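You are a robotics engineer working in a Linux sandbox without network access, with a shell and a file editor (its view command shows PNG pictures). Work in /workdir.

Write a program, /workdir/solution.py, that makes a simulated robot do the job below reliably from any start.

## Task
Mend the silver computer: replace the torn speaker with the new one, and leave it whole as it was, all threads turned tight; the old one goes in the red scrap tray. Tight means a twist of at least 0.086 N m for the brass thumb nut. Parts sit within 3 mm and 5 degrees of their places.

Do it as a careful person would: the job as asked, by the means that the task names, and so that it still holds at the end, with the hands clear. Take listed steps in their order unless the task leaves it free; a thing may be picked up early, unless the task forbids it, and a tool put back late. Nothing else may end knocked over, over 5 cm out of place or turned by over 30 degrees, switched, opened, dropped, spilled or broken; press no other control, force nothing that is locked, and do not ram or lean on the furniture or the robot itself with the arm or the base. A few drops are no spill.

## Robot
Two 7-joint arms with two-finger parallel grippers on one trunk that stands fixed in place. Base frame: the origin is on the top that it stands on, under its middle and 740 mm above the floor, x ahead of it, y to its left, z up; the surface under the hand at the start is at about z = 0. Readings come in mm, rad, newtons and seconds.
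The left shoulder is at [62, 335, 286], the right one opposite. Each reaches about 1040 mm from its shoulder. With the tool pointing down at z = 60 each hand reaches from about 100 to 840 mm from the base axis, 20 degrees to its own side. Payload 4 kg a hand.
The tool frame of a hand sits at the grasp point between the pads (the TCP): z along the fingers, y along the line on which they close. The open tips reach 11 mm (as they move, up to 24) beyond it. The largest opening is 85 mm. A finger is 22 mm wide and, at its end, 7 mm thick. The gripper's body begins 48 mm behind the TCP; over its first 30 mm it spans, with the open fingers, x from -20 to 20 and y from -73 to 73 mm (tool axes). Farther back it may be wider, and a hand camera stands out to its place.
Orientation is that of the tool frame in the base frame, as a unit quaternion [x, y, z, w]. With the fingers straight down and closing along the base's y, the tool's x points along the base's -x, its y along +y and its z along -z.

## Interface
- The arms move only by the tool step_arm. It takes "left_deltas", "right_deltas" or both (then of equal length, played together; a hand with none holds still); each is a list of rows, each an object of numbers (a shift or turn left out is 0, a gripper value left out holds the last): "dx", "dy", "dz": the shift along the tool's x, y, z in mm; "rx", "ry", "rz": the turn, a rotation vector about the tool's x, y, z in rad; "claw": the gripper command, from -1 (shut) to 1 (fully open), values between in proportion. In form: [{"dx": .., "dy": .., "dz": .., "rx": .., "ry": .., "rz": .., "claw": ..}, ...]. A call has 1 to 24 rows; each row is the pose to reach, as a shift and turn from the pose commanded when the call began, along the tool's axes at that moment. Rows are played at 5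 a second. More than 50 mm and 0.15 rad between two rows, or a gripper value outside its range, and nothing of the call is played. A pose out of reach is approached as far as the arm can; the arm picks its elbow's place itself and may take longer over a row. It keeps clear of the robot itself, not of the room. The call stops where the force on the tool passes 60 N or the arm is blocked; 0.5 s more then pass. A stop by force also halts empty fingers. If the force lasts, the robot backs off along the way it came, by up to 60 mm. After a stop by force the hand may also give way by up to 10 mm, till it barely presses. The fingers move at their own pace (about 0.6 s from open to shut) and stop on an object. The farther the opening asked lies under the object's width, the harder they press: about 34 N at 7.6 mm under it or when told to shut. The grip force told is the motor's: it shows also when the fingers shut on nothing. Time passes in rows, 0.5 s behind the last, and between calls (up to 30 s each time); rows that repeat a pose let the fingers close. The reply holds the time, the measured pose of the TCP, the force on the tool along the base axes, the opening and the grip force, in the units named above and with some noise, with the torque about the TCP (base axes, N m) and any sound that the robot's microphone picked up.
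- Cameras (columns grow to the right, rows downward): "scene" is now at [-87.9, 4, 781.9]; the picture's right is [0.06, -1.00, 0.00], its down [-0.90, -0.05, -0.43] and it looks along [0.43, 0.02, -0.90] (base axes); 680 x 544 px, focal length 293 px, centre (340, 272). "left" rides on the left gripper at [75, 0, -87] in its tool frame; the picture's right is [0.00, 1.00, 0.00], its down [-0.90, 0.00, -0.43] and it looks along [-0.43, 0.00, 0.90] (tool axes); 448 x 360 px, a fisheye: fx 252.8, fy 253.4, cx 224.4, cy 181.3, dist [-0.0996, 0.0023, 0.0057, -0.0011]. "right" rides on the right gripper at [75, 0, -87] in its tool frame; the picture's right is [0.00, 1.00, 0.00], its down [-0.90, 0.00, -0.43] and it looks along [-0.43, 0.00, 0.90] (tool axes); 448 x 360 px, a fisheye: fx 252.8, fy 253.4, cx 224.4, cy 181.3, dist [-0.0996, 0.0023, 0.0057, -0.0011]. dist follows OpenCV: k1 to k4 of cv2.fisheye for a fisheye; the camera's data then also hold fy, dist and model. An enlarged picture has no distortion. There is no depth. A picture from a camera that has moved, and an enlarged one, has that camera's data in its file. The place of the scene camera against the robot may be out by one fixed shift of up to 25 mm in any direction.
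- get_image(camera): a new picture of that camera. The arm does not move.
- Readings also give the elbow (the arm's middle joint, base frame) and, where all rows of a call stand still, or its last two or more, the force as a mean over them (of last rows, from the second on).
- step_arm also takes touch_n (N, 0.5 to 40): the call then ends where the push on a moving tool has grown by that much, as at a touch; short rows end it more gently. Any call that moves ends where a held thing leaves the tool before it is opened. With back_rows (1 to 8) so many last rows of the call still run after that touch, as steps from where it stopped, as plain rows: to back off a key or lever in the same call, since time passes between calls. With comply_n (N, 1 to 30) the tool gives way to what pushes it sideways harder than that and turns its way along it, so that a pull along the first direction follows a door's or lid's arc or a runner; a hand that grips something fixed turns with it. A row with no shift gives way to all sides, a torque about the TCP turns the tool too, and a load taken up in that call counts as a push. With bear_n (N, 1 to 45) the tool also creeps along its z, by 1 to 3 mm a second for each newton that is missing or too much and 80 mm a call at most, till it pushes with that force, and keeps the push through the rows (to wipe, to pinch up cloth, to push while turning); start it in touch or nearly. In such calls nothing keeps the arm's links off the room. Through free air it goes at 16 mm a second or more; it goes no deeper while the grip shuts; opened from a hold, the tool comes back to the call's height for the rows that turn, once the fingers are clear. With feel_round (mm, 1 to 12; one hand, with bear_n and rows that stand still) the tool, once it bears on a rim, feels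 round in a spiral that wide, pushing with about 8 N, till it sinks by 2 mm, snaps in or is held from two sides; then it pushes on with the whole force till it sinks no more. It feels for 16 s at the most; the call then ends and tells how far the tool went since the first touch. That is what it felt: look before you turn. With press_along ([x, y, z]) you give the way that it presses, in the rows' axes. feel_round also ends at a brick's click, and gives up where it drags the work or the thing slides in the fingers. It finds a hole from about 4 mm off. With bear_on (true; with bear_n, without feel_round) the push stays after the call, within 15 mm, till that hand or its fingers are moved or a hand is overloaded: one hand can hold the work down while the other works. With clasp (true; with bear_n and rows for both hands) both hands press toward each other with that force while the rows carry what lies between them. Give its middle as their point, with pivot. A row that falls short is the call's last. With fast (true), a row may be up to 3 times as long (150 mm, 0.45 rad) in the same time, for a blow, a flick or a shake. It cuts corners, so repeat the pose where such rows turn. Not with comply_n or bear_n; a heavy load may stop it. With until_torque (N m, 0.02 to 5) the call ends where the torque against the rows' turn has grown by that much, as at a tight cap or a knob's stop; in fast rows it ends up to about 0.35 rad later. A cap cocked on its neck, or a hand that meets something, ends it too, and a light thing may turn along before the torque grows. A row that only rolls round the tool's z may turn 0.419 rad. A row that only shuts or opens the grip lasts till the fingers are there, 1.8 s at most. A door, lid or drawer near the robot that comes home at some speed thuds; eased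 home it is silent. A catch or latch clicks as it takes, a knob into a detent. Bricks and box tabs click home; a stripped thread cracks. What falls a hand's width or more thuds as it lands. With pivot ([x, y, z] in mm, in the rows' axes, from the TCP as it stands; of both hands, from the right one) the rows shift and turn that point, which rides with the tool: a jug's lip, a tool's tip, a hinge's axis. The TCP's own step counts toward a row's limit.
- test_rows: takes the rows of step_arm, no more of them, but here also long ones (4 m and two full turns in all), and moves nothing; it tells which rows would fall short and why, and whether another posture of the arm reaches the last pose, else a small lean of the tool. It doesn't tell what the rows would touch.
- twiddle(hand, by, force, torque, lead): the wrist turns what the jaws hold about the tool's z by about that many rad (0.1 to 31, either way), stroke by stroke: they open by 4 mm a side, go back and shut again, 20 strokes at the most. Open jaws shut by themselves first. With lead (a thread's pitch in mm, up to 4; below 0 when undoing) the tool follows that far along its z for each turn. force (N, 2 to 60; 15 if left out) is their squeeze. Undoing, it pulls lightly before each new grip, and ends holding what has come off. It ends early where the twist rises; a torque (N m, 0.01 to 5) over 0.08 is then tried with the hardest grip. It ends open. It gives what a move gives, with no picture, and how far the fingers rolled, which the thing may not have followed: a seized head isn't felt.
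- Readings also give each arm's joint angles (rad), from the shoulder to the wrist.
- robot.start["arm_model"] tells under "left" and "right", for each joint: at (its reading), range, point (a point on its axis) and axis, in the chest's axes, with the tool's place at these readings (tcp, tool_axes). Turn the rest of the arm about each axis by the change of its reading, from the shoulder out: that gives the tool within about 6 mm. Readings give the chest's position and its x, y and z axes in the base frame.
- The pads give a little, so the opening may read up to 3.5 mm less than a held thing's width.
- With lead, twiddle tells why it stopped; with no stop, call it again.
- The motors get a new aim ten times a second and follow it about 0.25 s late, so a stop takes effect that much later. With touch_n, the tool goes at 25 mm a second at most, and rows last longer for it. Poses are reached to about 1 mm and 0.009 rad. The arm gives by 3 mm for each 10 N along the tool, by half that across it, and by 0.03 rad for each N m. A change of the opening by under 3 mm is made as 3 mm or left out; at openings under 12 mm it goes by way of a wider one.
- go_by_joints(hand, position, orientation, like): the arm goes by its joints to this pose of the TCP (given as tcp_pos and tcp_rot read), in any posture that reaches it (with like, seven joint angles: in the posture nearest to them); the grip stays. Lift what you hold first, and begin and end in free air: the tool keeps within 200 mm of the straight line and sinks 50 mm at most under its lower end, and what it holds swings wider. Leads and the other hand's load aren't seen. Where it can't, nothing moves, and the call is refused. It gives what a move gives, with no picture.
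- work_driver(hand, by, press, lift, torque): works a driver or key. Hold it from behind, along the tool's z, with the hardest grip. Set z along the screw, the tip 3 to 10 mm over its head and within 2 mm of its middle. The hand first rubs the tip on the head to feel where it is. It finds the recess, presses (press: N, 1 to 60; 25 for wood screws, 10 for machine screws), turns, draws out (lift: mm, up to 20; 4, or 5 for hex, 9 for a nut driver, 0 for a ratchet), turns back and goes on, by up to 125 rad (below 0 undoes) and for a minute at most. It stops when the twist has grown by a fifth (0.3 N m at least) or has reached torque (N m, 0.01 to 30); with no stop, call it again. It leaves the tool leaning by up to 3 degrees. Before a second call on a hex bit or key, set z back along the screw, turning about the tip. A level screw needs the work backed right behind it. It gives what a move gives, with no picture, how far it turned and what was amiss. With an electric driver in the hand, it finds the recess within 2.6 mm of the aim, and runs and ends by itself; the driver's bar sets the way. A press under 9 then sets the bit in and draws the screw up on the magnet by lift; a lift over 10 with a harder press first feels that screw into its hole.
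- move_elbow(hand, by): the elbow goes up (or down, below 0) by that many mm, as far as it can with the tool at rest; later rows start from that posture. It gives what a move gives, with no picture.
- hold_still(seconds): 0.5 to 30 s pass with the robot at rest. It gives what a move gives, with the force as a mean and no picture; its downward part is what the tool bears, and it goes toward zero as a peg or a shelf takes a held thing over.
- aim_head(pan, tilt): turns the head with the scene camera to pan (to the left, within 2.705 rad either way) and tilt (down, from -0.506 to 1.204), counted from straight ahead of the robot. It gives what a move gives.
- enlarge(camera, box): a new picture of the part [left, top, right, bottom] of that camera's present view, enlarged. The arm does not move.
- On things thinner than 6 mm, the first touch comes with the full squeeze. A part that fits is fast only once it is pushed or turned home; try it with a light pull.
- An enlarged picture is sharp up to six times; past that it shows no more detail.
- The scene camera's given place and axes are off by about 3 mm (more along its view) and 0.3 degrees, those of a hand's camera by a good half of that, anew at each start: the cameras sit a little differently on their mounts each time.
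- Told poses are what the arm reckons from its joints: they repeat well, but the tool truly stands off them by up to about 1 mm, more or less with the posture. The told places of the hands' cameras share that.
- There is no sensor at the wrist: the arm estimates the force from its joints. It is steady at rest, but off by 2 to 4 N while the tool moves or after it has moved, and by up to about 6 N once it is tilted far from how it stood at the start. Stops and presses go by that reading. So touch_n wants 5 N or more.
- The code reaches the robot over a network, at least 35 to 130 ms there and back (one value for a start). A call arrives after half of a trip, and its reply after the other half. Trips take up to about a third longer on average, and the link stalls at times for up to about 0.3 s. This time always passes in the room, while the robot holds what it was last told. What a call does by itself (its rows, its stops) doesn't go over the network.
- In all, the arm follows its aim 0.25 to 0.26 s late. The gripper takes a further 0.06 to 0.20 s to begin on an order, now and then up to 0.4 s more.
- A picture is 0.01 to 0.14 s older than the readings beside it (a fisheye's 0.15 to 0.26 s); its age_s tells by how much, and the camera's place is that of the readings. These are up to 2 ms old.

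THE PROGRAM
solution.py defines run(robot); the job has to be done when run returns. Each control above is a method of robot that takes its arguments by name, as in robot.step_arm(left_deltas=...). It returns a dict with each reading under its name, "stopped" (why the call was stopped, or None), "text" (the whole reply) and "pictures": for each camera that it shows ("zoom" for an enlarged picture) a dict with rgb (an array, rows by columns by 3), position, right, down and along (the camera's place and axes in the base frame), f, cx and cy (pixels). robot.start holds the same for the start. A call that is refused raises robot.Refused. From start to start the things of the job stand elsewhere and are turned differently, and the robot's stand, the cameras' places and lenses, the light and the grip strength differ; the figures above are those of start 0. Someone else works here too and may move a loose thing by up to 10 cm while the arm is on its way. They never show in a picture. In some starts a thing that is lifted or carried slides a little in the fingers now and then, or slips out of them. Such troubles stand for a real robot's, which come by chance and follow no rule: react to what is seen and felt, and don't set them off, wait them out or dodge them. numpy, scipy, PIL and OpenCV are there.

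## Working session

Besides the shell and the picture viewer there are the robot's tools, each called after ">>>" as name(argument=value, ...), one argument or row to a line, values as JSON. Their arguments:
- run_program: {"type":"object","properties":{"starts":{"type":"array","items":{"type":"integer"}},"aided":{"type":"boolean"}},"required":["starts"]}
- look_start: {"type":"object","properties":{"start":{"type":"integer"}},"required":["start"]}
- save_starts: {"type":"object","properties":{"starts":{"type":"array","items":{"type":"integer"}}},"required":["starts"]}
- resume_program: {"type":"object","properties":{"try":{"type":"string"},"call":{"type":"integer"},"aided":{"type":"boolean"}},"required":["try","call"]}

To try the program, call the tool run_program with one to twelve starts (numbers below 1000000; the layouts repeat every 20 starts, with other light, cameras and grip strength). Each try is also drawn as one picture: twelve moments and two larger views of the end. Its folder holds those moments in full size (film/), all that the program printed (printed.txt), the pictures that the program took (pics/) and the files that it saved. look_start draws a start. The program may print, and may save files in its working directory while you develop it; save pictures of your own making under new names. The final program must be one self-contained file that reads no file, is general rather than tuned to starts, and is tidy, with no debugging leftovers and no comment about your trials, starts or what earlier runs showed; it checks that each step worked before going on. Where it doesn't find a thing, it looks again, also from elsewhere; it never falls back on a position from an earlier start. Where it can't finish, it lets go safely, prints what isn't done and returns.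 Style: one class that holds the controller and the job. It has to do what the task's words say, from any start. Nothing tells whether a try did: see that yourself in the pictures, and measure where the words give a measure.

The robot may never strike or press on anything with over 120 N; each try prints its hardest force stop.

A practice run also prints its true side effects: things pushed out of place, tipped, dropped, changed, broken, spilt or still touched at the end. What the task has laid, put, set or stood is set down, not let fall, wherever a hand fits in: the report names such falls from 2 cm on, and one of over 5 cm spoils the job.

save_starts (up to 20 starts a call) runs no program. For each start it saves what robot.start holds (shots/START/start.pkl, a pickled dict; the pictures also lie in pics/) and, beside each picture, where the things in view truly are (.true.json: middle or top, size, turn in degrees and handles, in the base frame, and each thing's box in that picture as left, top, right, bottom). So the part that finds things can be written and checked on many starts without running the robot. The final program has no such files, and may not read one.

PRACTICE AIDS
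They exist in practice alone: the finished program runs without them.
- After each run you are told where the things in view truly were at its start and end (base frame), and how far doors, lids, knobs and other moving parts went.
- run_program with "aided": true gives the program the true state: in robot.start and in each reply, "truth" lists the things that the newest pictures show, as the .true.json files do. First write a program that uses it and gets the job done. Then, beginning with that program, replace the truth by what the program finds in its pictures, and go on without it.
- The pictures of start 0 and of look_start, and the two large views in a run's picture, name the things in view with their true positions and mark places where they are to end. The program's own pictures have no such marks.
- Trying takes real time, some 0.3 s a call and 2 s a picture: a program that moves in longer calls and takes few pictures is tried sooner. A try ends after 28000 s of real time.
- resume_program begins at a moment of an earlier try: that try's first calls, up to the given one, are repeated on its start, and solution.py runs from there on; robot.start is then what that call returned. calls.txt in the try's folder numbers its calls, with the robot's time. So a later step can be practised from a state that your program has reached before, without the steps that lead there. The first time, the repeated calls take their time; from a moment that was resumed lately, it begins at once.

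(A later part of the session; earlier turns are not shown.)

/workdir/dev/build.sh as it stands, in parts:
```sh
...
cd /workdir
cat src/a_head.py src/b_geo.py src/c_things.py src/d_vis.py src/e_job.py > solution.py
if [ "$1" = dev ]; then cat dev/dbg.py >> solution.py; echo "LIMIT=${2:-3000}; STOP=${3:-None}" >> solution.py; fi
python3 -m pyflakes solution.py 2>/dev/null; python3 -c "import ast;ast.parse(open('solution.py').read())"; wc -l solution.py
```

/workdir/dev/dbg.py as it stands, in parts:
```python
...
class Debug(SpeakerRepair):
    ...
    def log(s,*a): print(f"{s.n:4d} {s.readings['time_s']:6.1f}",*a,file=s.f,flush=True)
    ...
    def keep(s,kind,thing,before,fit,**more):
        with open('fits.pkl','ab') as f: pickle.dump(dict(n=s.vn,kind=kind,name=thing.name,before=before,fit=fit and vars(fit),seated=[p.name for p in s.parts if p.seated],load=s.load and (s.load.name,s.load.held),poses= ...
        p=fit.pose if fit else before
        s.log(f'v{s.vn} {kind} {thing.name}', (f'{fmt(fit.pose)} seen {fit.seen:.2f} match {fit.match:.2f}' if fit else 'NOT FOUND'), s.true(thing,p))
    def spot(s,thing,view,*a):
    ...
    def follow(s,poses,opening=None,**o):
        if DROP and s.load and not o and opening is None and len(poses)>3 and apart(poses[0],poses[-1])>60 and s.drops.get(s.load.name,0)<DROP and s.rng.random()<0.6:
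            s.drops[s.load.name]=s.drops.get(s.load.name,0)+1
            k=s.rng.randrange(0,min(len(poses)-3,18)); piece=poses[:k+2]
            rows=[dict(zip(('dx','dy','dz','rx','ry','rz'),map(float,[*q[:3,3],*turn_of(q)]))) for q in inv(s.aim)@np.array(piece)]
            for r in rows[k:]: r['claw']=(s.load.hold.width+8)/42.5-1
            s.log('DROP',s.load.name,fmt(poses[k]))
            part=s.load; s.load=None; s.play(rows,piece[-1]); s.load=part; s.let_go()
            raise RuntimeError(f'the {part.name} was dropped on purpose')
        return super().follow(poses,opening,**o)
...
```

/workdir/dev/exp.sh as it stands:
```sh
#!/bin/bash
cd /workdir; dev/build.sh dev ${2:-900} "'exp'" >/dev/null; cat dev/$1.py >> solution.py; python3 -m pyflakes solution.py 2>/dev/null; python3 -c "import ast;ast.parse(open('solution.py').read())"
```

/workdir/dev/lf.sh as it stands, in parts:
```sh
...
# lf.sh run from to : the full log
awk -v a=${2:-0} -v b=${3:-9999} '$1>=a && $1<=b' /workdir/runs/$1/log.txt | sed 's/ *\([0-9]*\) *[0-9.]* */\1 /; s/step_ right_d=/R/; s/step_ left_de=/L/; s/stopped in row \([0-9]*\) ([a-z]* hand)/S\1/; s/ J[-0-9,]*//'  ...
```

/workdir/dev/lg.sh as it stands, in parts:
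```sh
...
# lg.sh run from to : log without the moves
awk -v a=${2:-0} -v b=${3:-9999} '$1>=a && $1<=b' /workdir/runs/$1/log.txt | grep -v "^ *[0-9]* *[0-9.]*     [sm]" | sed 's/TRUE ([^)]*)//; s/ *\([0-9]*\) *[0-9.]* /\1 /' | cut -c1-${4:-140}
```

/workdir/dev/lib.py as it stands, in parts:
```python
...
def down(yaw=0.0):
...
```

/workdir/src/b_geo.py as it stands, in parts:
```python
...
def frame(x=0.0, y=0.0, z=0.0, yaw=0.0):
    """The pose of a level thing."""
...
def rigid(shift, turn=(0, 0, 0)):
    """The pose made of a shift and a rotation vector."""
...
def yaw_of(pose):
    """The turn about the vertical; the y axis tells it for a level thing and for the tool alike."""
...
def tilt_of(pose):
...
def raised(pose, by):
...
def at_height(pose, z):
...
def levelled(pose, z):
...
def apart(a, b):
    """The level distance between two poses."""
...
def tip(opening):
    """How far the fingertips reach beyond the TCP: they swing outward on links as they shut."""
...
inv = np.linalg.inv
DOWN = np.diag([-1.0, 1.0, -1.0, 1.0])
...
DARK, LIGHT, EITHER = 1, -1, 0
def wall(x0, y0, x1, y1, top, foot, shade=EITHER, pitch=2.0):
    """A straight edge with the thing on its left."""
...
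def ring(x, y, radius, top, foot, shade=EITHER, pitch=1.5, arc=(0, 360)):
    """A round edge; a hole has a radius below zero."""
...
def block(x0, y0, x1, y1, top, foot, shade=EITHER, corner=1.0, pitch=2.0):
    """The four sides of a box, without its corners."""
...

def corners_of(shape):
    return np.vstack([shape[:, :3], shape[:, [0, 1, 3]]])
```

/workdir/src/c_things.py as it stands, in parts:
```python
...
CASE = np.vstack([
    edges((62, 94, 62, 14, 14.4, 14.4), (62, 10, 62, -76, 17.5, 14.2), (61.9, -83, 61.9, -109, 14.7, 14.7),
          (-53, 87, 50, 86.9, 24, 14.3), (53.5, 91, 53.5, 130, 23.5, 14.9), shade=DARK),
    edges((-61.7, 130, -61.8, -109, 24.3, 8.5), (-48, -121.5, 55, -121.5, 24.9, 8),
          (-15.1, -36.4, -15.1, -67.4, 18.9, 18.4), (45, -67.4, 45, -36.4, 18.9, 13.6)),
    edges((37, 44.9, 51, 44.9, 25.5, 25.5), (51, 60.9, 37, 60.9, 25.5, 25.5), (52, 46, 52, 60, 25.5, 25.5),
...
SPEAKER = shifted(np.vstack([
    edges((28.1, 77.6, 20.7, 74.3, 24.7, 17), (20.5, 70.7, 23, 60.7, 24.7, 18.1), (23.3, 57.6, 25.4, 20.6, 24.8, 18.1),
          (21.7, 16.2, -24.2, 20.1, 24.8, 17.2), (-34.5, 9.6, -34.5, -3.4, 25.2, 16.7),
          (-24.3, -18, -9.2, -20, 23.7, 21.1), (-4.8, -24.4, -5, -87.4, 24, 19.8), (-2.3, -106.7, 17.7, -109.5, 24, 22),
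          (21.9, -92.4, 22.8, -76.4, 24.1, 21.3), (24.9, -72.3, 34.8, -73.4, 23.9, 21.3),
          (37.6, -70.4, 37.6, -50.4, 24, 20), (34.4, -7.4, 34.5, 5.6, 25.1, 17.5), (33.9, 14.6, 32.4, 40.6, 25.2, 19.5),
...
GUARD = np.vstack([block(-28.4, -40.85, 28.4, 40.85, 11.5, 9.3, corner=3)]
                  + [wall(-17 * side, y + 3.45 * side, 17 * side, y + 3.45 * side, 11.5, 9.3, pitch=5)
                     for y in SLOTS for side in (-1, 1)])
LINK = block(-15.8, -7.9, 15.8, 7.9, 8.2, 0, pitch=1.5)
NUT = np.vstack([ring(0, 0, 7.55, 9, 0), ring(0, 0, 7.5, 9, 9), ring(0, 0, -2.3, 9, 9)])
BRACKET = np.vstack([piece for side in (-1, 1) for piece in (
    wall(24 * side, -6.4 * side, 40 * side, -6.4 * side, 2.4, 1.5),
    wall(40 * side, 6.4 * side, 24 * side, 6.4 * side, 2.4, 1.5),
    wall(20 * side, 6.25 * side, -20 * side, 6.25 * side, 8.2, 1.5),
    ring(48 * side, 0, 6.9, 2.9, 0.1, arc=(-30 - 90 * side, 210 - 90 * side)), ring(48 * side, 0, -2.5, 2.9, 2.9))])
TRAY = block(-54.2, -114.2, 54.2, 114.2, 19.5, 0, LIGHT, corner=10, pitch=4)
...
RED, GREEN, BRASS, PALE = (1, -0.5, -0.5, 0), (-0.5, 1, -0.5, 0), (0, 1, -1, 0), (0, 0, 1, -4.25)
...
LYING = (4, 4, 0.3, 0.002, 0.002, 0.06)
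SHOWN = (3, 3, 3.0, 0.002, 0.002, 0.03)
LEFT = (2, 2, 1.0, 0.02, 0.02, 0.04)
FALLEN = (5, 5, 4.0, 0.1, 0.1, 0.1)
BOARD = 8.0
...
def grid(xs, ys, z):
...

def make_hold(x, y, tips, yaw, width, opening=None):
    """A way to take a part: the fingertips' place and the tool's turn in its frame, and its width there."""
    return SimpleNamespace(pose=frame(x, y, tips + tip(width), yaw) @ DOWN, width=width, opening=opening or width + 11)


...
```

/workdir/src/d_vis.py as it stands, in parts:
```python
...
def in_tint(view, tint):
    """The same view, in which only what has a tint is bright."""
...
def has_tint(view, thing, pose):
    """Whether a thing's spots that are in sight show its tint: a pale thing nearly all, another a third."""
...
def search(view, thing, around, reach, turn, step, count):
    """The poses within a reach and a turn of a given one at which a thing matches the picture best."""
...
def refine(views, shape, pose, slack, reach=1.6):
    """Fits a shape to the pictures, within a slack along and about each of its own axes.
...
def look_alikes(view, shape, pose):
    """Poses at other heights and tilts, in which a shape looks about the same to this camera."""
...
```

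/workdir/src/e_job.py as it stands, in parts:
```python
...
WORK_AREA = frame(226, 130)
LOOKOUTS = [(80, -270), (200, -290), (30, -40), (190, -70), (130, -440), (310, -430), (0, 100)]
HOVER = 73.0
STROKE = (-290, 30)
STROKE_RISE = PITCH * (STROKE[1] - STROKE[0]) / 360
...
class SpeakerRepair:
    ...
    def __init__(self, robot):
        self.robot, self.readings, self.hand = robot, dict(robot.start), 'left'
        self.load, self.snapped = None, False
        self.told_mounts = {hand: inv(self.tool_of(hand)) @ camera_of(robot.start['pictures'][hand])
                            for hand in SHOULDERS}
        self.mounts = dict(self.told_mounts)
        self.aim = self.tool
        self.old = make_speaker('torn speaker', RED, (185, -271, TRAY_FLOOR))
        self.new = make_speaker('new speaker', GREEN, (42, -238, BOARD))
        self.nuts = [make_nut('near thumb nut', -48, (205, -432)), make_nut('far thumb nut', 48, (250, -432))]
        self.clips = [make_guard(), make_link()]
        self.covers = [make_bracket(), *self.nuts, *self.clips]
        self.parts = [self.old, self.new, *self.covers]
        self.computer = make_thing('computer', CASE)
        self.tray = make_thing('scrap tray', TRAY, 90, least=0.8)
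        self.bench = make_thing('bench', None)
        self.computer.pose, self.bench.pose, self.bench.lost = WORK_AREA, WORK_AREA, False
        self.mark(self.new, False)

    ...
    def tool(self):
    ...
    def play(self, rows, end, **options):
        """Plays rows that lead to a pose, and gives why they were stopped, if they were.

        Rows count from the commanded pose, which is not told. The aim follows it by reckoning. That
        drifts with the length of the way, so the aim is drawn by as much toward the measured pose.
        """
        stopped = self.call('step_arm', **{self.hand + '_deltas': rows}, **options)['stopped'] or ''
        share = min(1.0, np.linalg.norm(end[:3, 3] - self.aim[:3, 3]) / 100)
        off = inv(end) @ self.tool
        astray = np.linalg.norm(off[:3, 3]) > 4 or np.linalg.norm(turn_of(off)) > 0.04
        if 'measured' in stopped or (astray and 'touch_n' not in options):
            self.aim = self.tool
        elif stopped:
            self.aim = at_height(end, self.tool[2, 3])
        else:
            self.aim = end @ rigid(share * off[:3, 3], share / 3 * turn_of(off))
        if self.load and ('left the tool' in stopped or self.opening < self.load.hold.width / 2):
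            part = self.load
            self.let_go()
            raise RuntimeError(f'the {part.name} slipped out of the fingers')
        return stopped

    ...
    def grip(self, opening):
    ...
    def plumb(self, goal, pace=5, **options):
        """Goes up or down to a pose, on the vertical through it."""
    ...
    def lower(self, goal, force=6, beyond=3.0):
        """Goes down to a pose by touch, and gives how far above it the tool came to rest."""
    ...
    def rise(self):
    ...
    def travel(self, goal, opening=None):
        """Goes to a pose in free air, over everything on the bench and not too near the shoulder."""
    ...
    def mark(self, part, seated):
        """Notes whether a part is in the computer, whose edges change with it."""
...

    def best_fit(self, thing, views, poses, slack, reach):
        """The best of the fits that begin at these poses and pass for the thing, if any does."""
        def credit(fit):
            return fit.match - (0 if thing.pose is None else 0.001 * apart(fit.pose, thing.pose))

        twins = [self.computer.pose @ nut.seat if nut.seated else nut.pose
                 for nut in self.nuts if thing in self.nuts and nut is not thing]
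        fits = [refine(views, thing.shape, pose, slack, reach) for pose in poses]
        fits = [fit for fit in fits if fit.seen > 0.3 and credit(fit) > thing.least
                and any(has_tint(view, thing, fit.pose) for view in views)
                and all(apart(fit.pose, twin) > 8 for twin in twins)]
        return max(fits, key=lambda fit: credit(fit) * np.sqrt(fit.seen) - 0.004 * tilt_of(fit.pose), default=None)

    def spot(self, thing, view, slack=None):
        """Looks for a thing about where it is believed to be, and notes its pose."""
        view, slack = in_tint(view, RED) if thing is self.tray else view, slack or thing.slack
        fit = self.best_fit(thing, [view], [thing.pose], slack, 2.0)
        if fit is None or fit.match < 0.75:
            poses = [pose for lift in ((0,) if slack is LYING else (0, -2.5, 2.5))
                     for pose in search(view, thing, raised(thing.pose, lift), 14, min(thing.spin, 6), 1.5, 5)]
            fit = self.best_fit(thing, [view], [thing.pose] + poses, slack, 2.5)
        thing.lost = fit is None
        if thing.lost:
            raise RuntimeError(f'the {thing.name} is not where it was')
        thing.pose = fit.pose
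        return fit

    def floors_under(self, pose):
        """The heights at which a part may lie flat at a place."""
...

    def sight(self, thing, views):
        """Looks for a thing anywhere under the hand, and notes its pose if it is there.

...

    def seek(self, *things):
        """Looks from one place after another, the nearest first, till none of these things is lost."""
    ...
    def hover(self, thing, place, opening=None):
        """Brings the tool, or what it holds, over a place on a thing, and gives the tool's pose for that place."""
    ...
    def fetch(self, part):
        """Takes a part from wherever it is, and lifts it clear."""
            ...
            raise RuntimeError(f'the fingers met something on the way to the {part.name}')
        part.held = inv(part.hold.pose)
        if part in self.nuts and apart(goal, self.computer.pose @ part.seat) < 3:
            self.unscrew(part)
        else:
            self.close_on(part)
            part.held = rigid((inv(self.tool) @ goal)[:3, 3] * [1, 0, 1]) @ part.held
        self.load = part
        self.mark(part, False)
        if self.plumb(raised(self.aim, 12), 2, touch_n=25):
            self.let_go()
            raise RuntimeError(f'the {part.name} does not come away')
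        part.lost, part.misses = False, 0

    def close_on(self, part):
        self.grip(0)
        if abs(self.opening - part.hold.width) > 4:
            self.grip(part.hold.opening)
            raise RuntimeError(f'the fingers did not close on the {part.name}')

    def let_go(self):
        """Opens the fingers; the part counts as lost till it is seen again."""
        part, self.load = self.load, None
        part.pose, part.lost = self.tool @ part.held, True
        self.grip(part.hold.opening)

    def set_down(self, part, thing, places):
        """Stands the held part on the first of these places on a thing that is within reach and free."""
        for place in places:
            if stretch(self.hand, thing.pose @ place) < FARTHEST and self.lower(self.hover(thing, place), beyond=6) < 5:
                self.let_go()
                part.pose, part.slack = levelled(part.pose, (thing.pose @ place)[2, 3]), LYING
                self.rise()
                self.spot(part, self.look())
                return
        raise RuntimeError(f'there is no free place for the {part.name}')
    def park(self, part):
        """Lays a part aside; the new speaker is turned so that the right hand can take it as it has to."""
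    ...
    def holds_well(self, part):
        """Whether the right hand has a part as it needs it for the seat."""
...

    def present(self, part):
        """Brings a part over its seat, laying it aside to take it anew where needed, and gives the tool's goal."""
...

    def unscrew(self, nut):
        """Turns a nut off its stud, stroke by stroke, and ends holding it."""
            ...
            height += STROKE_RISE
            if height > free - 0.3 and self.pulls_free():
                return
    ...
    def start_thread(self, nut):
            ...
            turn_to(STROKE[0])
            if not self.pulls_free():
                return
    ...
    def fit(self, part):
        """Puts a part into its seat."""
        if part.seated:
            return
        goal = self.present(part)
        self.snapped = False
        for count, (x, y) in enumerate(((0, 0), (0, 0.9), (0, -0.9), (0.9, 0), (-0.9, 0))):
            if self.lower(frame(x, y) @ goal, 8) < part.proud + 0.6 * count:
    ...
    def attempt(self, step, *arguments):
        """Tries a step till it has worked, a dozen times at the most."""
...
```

```bash
cd /workdir; for r in 022_start22 022_start27 022_start30; do echo "== $r"; grep -n -B2 -A9 "slipped" runs/$r/log.txt | grep "left the tool\|slipped\|sight\| spot" | sed 's/ J[-0-9,]*//; s/step_ right_d=/R/; s/step_ left_de=/L/; s/stopped in row \([0-9]*\).*/S\1/; s/^[0-9]*[-:] *//; s/TRUE ([^)]*)//' | cut -c1-150; done
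```

```text
== 022_start22
44   87.9     R17 (586.1,-214.8,72.1 y-90.2 t0.3) F [-2.0, -0.3, 0.5] o 1.4 sw-47 ey-94 S17
45   89.3 !!!!! RuntimeError('the guard slipped out of the fingers')
49   92.9 v12 sight guard (580.9,-230.5,-0.3 y1.3 t1.1) seen 1.00 match 1.00  tilt 0 ERR -0.2 -0.4 -0.3 0.3
51  102.9 v13 spot guard (580.7,-230.5,0.0 y1.4 t0.0) seen 1.00 match 0.93  tilt 0 ERR -0.3 -0.5 0.0 0.4
187  410.0     R13 (344.1,-39.8,72.7 y-90.5 t0.4) F [0.2, -1.8, 1.7] o 0.0 sw-28 ey-69 S5
188  411.2 !!!!! RuntimeError('the torn speaker slipped out of the fingers')
192  415.1 v27 sight torn speaker (286.9,58.9,20.7 y3.7 t4.3) seen 1.00 match 0.76  tilt 6 ERR -0.5 -1.1 -0.8 -0.3
194  419.5 v28 spot torn speaker (286.9,59.5,21.4 y3.7 t5.0) seen 0.93 match 0.83  tilt 6 ERR -0.5 -0.6 -0.1 -0.3
== 022_start27
30   59.2     R21 (505.0,-301.4,73.2 y-90.3 t0.3) F [-1.2, 1.1, -1.0] o 0.0 sw-30 ey-176 S20
31   60.3 !!!!! RuntimeError('the link slipped out of the fingers')
35   63.9 v9 sight link (483.0,-263.8,0.4 y-0.7 t5.2) seen 1.00 match 0.92  tilt 0 ERR 0.1 0.5 0.4 -0.7
37   69.8 v10 spot link (483.0,-263.7,-0.5 y-1.3 t5.5) seen 1.00 match 1.00  tilt 0 ERR 0.1 0.7 -0.5 -1.3
225  473.3     R21 (355.1,-112.8,72.7 y180.0 t0.3) F [-1.7, 0.1, -0.3] o 0.0 sw-31 ey-79 S10
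226  474.5 !!!!! RuntimeError('the bracket slipped out of the fingers')
230  479.9 v39 sight bracket (315.6,-66.3,1.7 y14.7 t16.8) seen 1.00 match 0.62  tilt 15 ERR 7.3 -4.2 -20.0 -4.3
232  488.9 v40 spot bracket NOT FOUND  tilt 15 ERR 14.3 -12.2 -19.0 -14.3
297  604.6     R22 (212.3,14.2,72.7 y-145.1 t0.1) F [-1.0, -0.5, -1.4] o 0.0 sw-15 ey-104 S13
298  605.9 !!!!! RuntimeError('the new speaker slipped out of the fingers')
302  610.3 v55 sight new speaker (255.5,0.8,19.2 y-86.4 t24.0) seen 1.00 match 0.71  tilt 25 ERR -0.5 0.5 -1.8 -0.4
313  639.5     R17 (215.9,72.7,72.6 y-90.6 t0.4) F [-3.0, 0.2, -1.4] o 0.0 sw3 ey-112 S17
314  640.7 !!!!! RuntimeError('the new speaker slipped out of the fingers')
318  644.4 v58 sight new speaker (209.4,118.8,19.3 y6.7 t7.6) seen 1.00 match 0.74  tilt 9 ERR -0.3 0.7 -1.2 -0.3
320  648.5 v59 spot new speaker (209.5,118.3,19.4 y6.6 t8.0) seen 0.93 match 0.76  tilt 9 ERR -0.2 0.2 -1.1 -0.4
== 022_start30
30   56.3     R21 (463.3,-136.7,74.1 y-90.5 t0.2) F [-0.8, 1.3, 0.4] o 0.0 sw-36 ey-73 S13
31   57.5 !!!!! RuntimeError('the link slipped out of the fingers')
35   61.1 v9 sight link (438.2,-88.6,12.1 y8.6 t6.3) seen 1.00 match 0.84  tilt 0 ERR 0.6 0.2 0.1 -1.4
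37   67.6 v10 spot link (437.7,-88.9,12.2 y7.7 t5.9) seen 1.00 match 1.00  tilt 0 ERR 0.0 -0.2 0.2 -2.3
```

View /workdir/runs/022_start27/film.png

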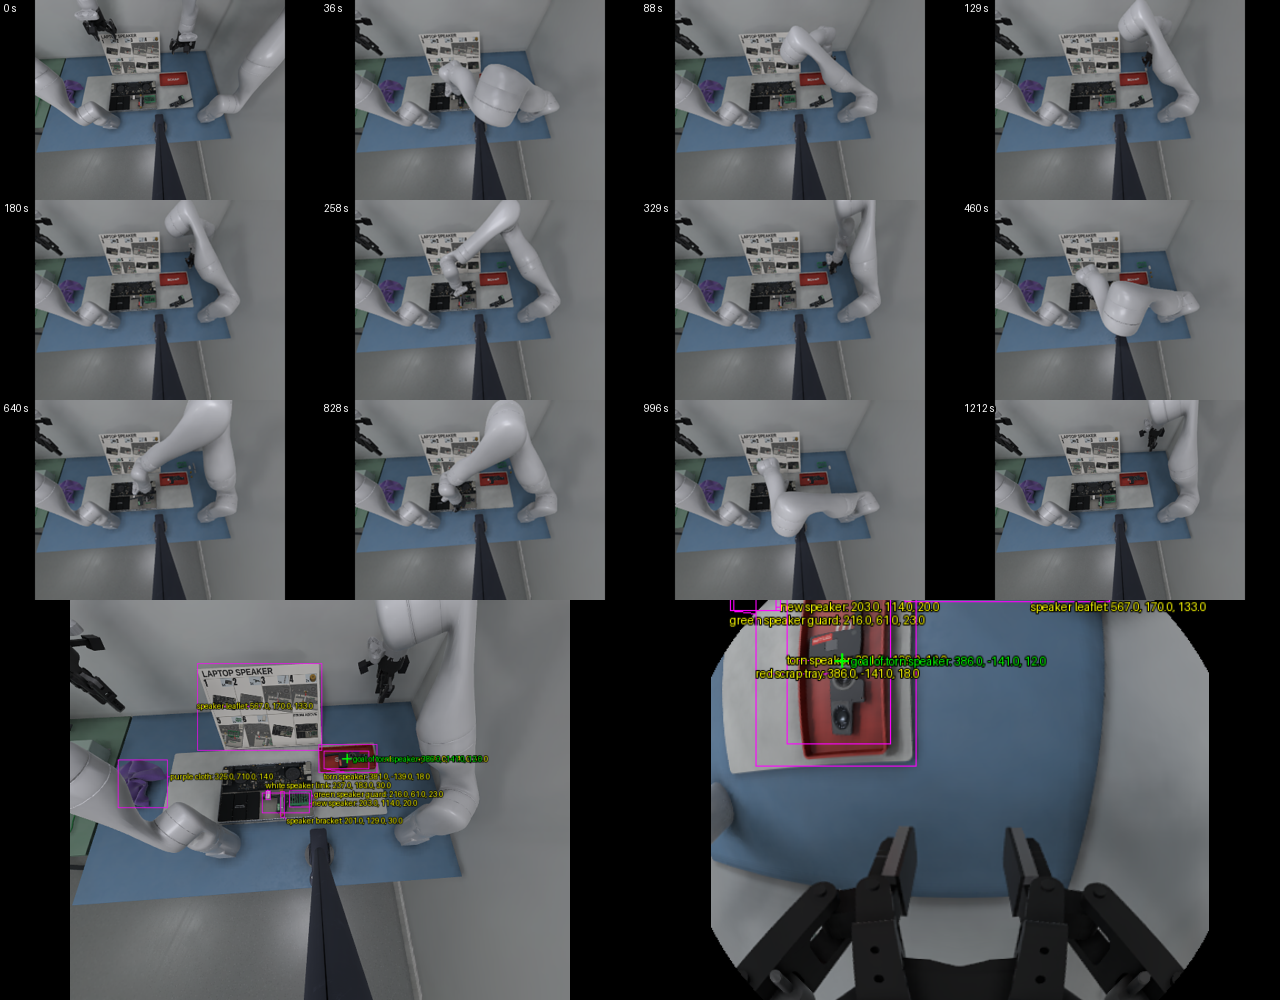

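```bash
cd /workdir; cp -r src old/src_022; cat > dev/ed.py <<'E'
def sub(path, pairs):
    s=open(path).read()
    for a,b in pairs:
        if isinstance(a,tuple):
            assert s.count(a[0])==1,(path,a[0],s.count(a[0]))
            i=s.index(a[0]); j=s.index(a[1],i+1) if a[1] else len(s); s=s[:i]+b+s[j:]
        else:
            assert s.count(a)==1,(path,a,s.count(a))
            s=s.replace(a,b)
    open(path,'w').write(s)
E
PYTHONDONTWRITEBYTECODE=1 python3 - <<'E'
exec(open('dev/ed.py').read())
sub('src/c_things.py',[
("NUT = np.vstack([ring(0, 0, 7.55, 9, 0), ring(0, 0, 7.5, 9, 9), ring(0, 0, -2.3, 9, 9)])\n",
"""TOPPLED_LINK = block(-15.8, -4.1, 15.8, 4.1, 15.8, 0, pitch=1.2)
NUT = np.vstack([ring(0, 0, 7.55, 9, 0), ring(0, 0, 7.5, 9, 9), ring(0, 0, -2.3, 9, 9)])
TOPPLED_NUT = np.vstack(
    [wall(7.4 * side, -3.5 * side, 7.4 * side, 3.5 * side, 9.5, 5.5, pitch=0.8) for side in (-1, 1)]
    + [(7.5 * np.sin(angle), 4.5 * side, 7.5 + 7.5 * np.cos(angle), 7.5 - 7.5 * np.cos(angle), 0, side, EITHER)
       for angle in np.linspace(-0.9, 0.9, 13) for side in (-1, 1)])
"""),
(("def make_hold(",None),'''def pitched(angle):
    """A lean of the tool about the line of its grip; above zero, its camera goes up."""
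    return rigid((0, 0, 0), (0, np.radians(angle), 0))


def make_hold(x, y, tips, yaw, width, opening=None, pitch=0):
    """A way to take a part: the fingertips' place and the tool's turn in its frame, and its width there."""
    pose = frame(x, y, tips, yaw) @ DOWN @ pitched(pitch) @ frame(z=-tip(width))
    return SimpleNamespace(pose=pose, width=width, opening=opening or width + 11)


def make_stance(shape, spin, spots, holds=()):
    """How a thing looks and may be taken when it lies on one of its sides.

    Spin is half the turn after which it looks the same. The first hold is the one for its next step:
    into its seat, or over onto its next side.
    """
    return dict(shape=shape, spin=spin, spots=spots, holds=[make_hold(*hold) for hold in holds])


def make_thing(name, tint=None, least=0.55, **stances):
    """Least is how well a picture of it must match."""
    thing = SimpleNamespace(name=name, tint=tint, least=least, stances=stances, pose=None, lost=True, slack=LYING)
    set_stance(thing, 'upright')
    return thing


def set_stance(thing, stance):
    vars(thing).update(thing.stances[stance], stance=stance)


def make_part(name, seat, park, proud, **looks):
    """Seat and park, where it waits, are in the computer's frame.

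    Proud is how far above its seat the part may come to rest before it is pushed or turned home.
    """
    part = make_thing(name, **looks)
    vars(part).update(seat=frame(*seat), park=frame(*park), proud=proud, seated=True, hold=None, held=None, misses=0,
                      fallen=False, tried=False)
    return part


def make_speaker(name, tint, park):
    holds = [(14.1, -43, 6.5, -90.5, 43, 53), (14.1, -43, 4, -90.5, 43), (-1.7, 17, 4, -90, 69),
             (26, 58, 4, -85, 10), (6.5, -78, 6, -90, 27)]
    return make_part(name, (1.7, -16, 15), park, 1.5, tint=tint,
                     upright=make_stance(SPEAKER, 180, grid((-28, -18, -8), (26, 31), 10.4), holds))


def make_bracket():
    holds = [(x, 0, tips, -180, 12.8, 24) for x, tips in ((0, 2.3), (-14, 2.3), (14, 2.3), (-34, 0.5), (34, 0.5))]
    return make_part('bracket', (0, 0, 25.3), (300, -475), 1.5, tint=PALE,
                     upright=make_stance(BRACKET, 90, grid((-16, -8, 0, 8, 16), (-3, 3), 8.2), holds))


def make_nut(name, x, park):
    holds = [(0, 0, 1.7, -90, 14.5, 24)] + [(0, 0, 3, yaw, 14.5, 20) for yaw in (-180, -90, -135, -45)]
    side_holds = [(0, 4, 2, -90, 14.5, 24), (0, 0, 6, -180, 9, 18), (0, 0, 3.5, -90, 14.5, 20)]
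    spots = grid((-3.5, 3.5), (-3.5, 3.5), 9)
    return make_part(name, (x, 0, 28), park, 5.9, tint=BRASS, upright=make_stance(NUT, 0, spots, holds),
                     upturned=make_stance(NUT, 0, spots, [(0, -2, 3.9, -90, 14.5, 24, -17)] + holds),
                     toppled=make_stance(TOPPLED_NUT, 90, grid((-3, 3), (-2, 2), 14.4), side_holds))


def make_guard():
    holds = [(0, y, tips, -90, 56.8, opening)
             for y, tips, opening in ((20.2, 6.3, 69), (0, 7, 66), (-25, 7, 66), (28, 8, 64))]
    return make_part('guard', (15, -68.7, 17), (335, -365), 2.8, tint=GREEN,
                     upright=make_stance(GUARD, 90, grid((-25, 25), (-28, 0, 28), 11.5), holds))


def make_link():
    holds = [(0, 0, 2, -90, 31.6, 42), (0, 0, 2.5, -180, 15.8), (9, 0, 2.5, -180, 15.8, 22),
             (-9, 0, 2.5, -180, 15.8, 22), (0, 0, 3, -90, 31.6, 37)]
    side_holds = [(0, 4, 7, -90, 31.6, 42), (0, 0, 8, -180, 8.2)]
    spots = grid((-13, -6, 0, 6, 13), (-5, 5), 8.2)
    return make_part('link', (36, 52.85, 25.7), (305, -432), 2.6, tint=PALE, least=0.7,
                     upright=make_stance(LINK, 90, spots, holds),
                     upturned=make_stance(LINK, 90, spots, [(0, 0, 3.9, -90, 31.6, 42, -17)] + holds),
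                     toppled=make_stance(TOPPLED_LINK, 90, grid((-13, -6, 0, 6, 13), (-2, 2), 15.8), side_holds))
'''),
])
sub('src/e_job.py',[
("make_thing('computer', CASE)","make_thing('computer', upright=make_stance(CASE, 180, None))"),
("make_thing('scrap tray', TRAY, 90, least=0.8)","make_thing('scrap tray', least=0.8, upright=make_stance(TRAY, 90, None))"),
("        self.bench = make_thing('bench', None)\n        self.computer.pose, self.bench.pose, self.bench.lost = WORK_AREA, WORK_AREA, False\n",
 "        self.computer.pose, self.bench = WORK_AREA, SimpleNamespace(name='bench', pose=WORK_AREA, lost=False)\n"),
("""            self.let_go()
            raise RuntimeError(f'the {part.name} slipped""","""            self.let_go()
            part.fallen, part.tried = True, False
            raise RuntimeError(f'the {part.name} slipped"""),
(("    def best_fit(","    def spot("),'''    def best_fit(self, thing, views, poses, slack, reach):
        """The best of the fits that begin at these poses and pass for the thing, if any does.

        A fit counts for less the farther it lies from the thing's last place, and the more it leans.
        """
        twins = [self.computer.pose @ nut.seat if nut.seated else nut.pose
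                 for nut in self.nuts if thing in self.nuts and nut is not thing]
        fits = [refine(views, thing.shape, pose, slack, reach) for pose in poses]
        for fit in fits:
            fit.credit = fit.match - (0 if thing.pose is None else 0.001 * apart(fit.pose, thing.pose))
            fit.merit = fit.credit * np.sqrt(fit.seen) - 0.2 * tilt_of(fit.pose) / size_of(thing.shape)
        fits = [fit for fit in fits if fit.seen > 0.3 and fit.credit > thing.least
                and any(has_tint(view, thing, fit.pose) for view in views)
                and all(apart(fit.pose, twin) > 8 for twin in twins)]
        return max(fits, key=lambda fit: fit.merit, default=None)

'''),
(("    def sight(","    def seek("),'''    def scan(self, thing, views):
        """The best fit of a thing anywhere under the hand, if there is one.

        A part may lie on anything and lean, which shows in two pictures from places a little apart.
        """
        x, y = np.mean([view.tool[:2, 3] + view.camera[:2, 3] for view in views], axis=0) / 2
        yaw = 0.0 if thing.pose is None or thing.spin == 0 else yaw_of(thing.pose)
        step = np.clip(size_of(thing.shape) / 35, 1.2, 3.0)
        heights = (4, 20) if thing in self.parts else (BOARD if thing is self.tray else 0,) * 2
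        found = [(view, pose) for view, z in zip(views, heights)
                 for pose in search(view, thing, frame(x, y, z, yaw), 170, thing.spin, step, 6)]
        if thing in self.parts:
            poses = [other for view, pose in found for other in look_alikes(view, thing.shape, pose)]
            fit = self.best_fit(thing, views, poses, FALLEN, 2.5)
        else:
            fit = self.best_fit(thing, views, [pose for _, pose in found], SHOWN, 1.5 * step + 1)
        if fit is None or fit.seen < 0.6:
            return None
        floors = self.floors_under(fit.pose) if thing in self.parts else heights[:1]
        poses = [levelled(fit.pose, z) for z in floors if abs(z - fit.pose[2, 3]) < 4]
        flat = self.best_fit(thing, views, poses, LYING, 2.5)
        fit.slack = LEFT if thing in self.parts else LYING
        if flat and flat.merit > fit.merit - 0.1:
            fit.pose, fit.slack = flat.pose, LYING
        return fit

    def sight(self, thing, views):
        """Notes where a thing lies, and on which of its sides, if it is under the hand."""
        views = [in_tint(view, RED) if thing is self.tray else view for view in views]
        known, fits = thing.stance, {}
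        for stance in ('upturned' if known == 'upturned' else 'upright', 'toppled'):
            if stance in thing.stances:
                set_stance(thing, stance)
                fits[stance] = self.scan(thing, views)
        merits = {stance: fit.merit - 0.1 * (stance == 'toppled') for stance, fit in fits.items() if fit}
        set_stance(thing, max(merits, key=merits.get, default=known))
        if merits:
            fit = fits[thing.stance]
            if thing.pose is not None and apart(thing.pose, fit.pose) > 20:
                thing.misses = 0
            thing.pose, thing.slack, thing.lost = fit.pose, fit.slack, False
            return fit

'''),
(("        part.held = inv(part.hold.pose)\n","    def let_go("),'''        part.held = inv(part.hold.pose)
        if part in self.nuts and apart(goal, self.computer.pose @ part.seat) < 3:
            self.unscrew(part)
        else:
            self.pull_off(part, goal)
        self.load = part
        self.mark(part, False)
        part.lost, part.misses = False, 0

    def close_on(self, part):
        self.grip(0)
        if abs(self.opening - part.hold.width) > 4:
            self.grip(part.hold.opening)
            raise RuntimeError(f'the fingers did not close on the {part.name}')

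    def pulls_free(self, force):
        """Pulls a short way at what is in the fingers; if that holds fast, the tool goes back."""
        start = self.aim
        if not self.plumb(raised(start, 8.5), 1.5, touch_n=force) and self.tool[2, 3] > start[2, 3] + 6:
            return True
        self.plumb(at_height(self.aim, start[2, 3]))
        return False

    def pull_off(self, part, goal):
        """Grips a part and draws it up; one that would take the computer along is gripped anew."""
        for _ in range(5):
            self.close_on(part)
            part.held = rigid((inv(self.tool) @ goal)[:3, 3] * [1, 0, 1]) @ inv(part.hold.pose)
            if self.pulls_free(25):
                return
            self.grip(part.hold.opening)
        raise RuntimeError(f'the {part.name} does not come away')

'''),
(("    def present(","    def unscrew("),'''    def tip_over(self, part):
        """Leans the hand far over on the free board, and lets the held part sink onto its next side."""
        place = self.bench.pose @ TIPPING_PLACE
        goal = place @ frame(yaw=-90) @ DOWN @ pitched(60) @ frame(11, 0, -tip(part.hold.width))
        self.travel(at_height(goal, HOVER))
        if self.lower(goal) > 4:
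            raise RuntimeError(f'there is no room to turn the {part.name} over')
        self.plumb(raised(self.aim, 1))
        self.let_go()
        set_stance(part, 'toppled' if part.stance == 'upturned' else 'upright')
        part.pose, part.fallen = place, True
        self.rise()

    def present(self, part):
        """Brings a part over its seat, and gives the tool's goal.

        Where needed it is first turned the right way up, or laid aside to be taken anew.
        """
        for _ in range(8):
            self.fetch(part)
            if self.holds_well(part) and part.stance != 'upright':
                self.tip_over(part)
                continue
            if self.holds_well(part):
                goal = self.hover(self.computer, part.seat)
                if self.holds_well(part):
                    return goal
            self.park(part)
        raise RuntimeError(f'the {part.name} cannot be taken as it has to')

'''),
("if height > free - 0.3 and self.pulls_free():","if height > free - 0.3 and self.pulls_free(6):"),
("            if not self.pulls_free():","            if not self.pulls_free(6):"),
("""        \"\"\"Puts a part into its seat.\"\"\"
        if part.seated:
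            return
        goal = self.present(part)
        self.snapped = False
""","""        \"\"\"Puts a part into its seat. A small one that has not gone in since it fell may be upside down.\"\"\"
        if part.seated:
            return
        if part.fallen and part.tried and 'upturned' in part.stances:
            set_stance(part, 'upturned')
        part.tried = False
        goal = self.present(part)
        part.tried, self.snapped = True, False
"""),
("HOVER = 73.0\n","TIPPING_PLACE = frame(80, -270, BOARD, -160)\nHOVER = 73.0\n"),
])
sub('src/b_geo.py',[("def corners_of(",'''def size_of(shape):
    return np.abs(shape[:, :2]).max()


def corners_of(''')])
sub('dev/dbg.py',[
("part=s.load; s.load=None; s.play(rows,piece[-1]); s.load=part; s.let_go()","part=s.load; s.load=None; s.play(rows,piece[-1]); s.load=part; s.let_go(); part.fallen,part.tried=True,False"),
("s.log(f'v{s.vn} {kind} {thing.name}',","s.log(f'v{s.vn} {kind} {thing.name}'+(' '+thing.stance.upper())*(thing.stance!='upright'),"),
("name=thing.name,before","name=thing.name,stance=thing.stance,before"),
])
E
grep -n "^SLOTS\|^BOARD\|^LYING" src/c_things.py; cat > dev/e14.py <<'E'

def exp(d):
    link,guard,nut=d.clips[1],d.clips[0],d.nuts[1]
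    d.attempt(d.survey); d.attempt(d.seek,d.tray,d.new)
    for p in (link,guard,nut): d.attempt(d.take_off,p)
    def turn(part):
        for _ in range(8):
            d.fetch(part)
            if part.stance=='upright': return d.park(part)
            if d.holds_well(part): d.tip_over(part)
            else: d.park(part)
    for p in (nut,link):
        set_stance(p,'upturned'); d.attempt(turn,p)
    d.attempt(d.fit,nut); d.attempt(d.fit,link); d.attempt(d.clear_hands)
E
dev/exp.sh e14 1500; python3 dev/t7.py | awk '{print $1,$2,$3,$(NF-16),$(NF-15),$(NF-14),$(NF-13),$(NF-12),$(NF-11)}' | head -0
```

```text
27:SLOTS = 9.3 * np.arange(8) - 32.55
49:LYING = (4, 4, 0.3, 0.002, 0.002, 0.06)
54:BOARD = 8.0
```

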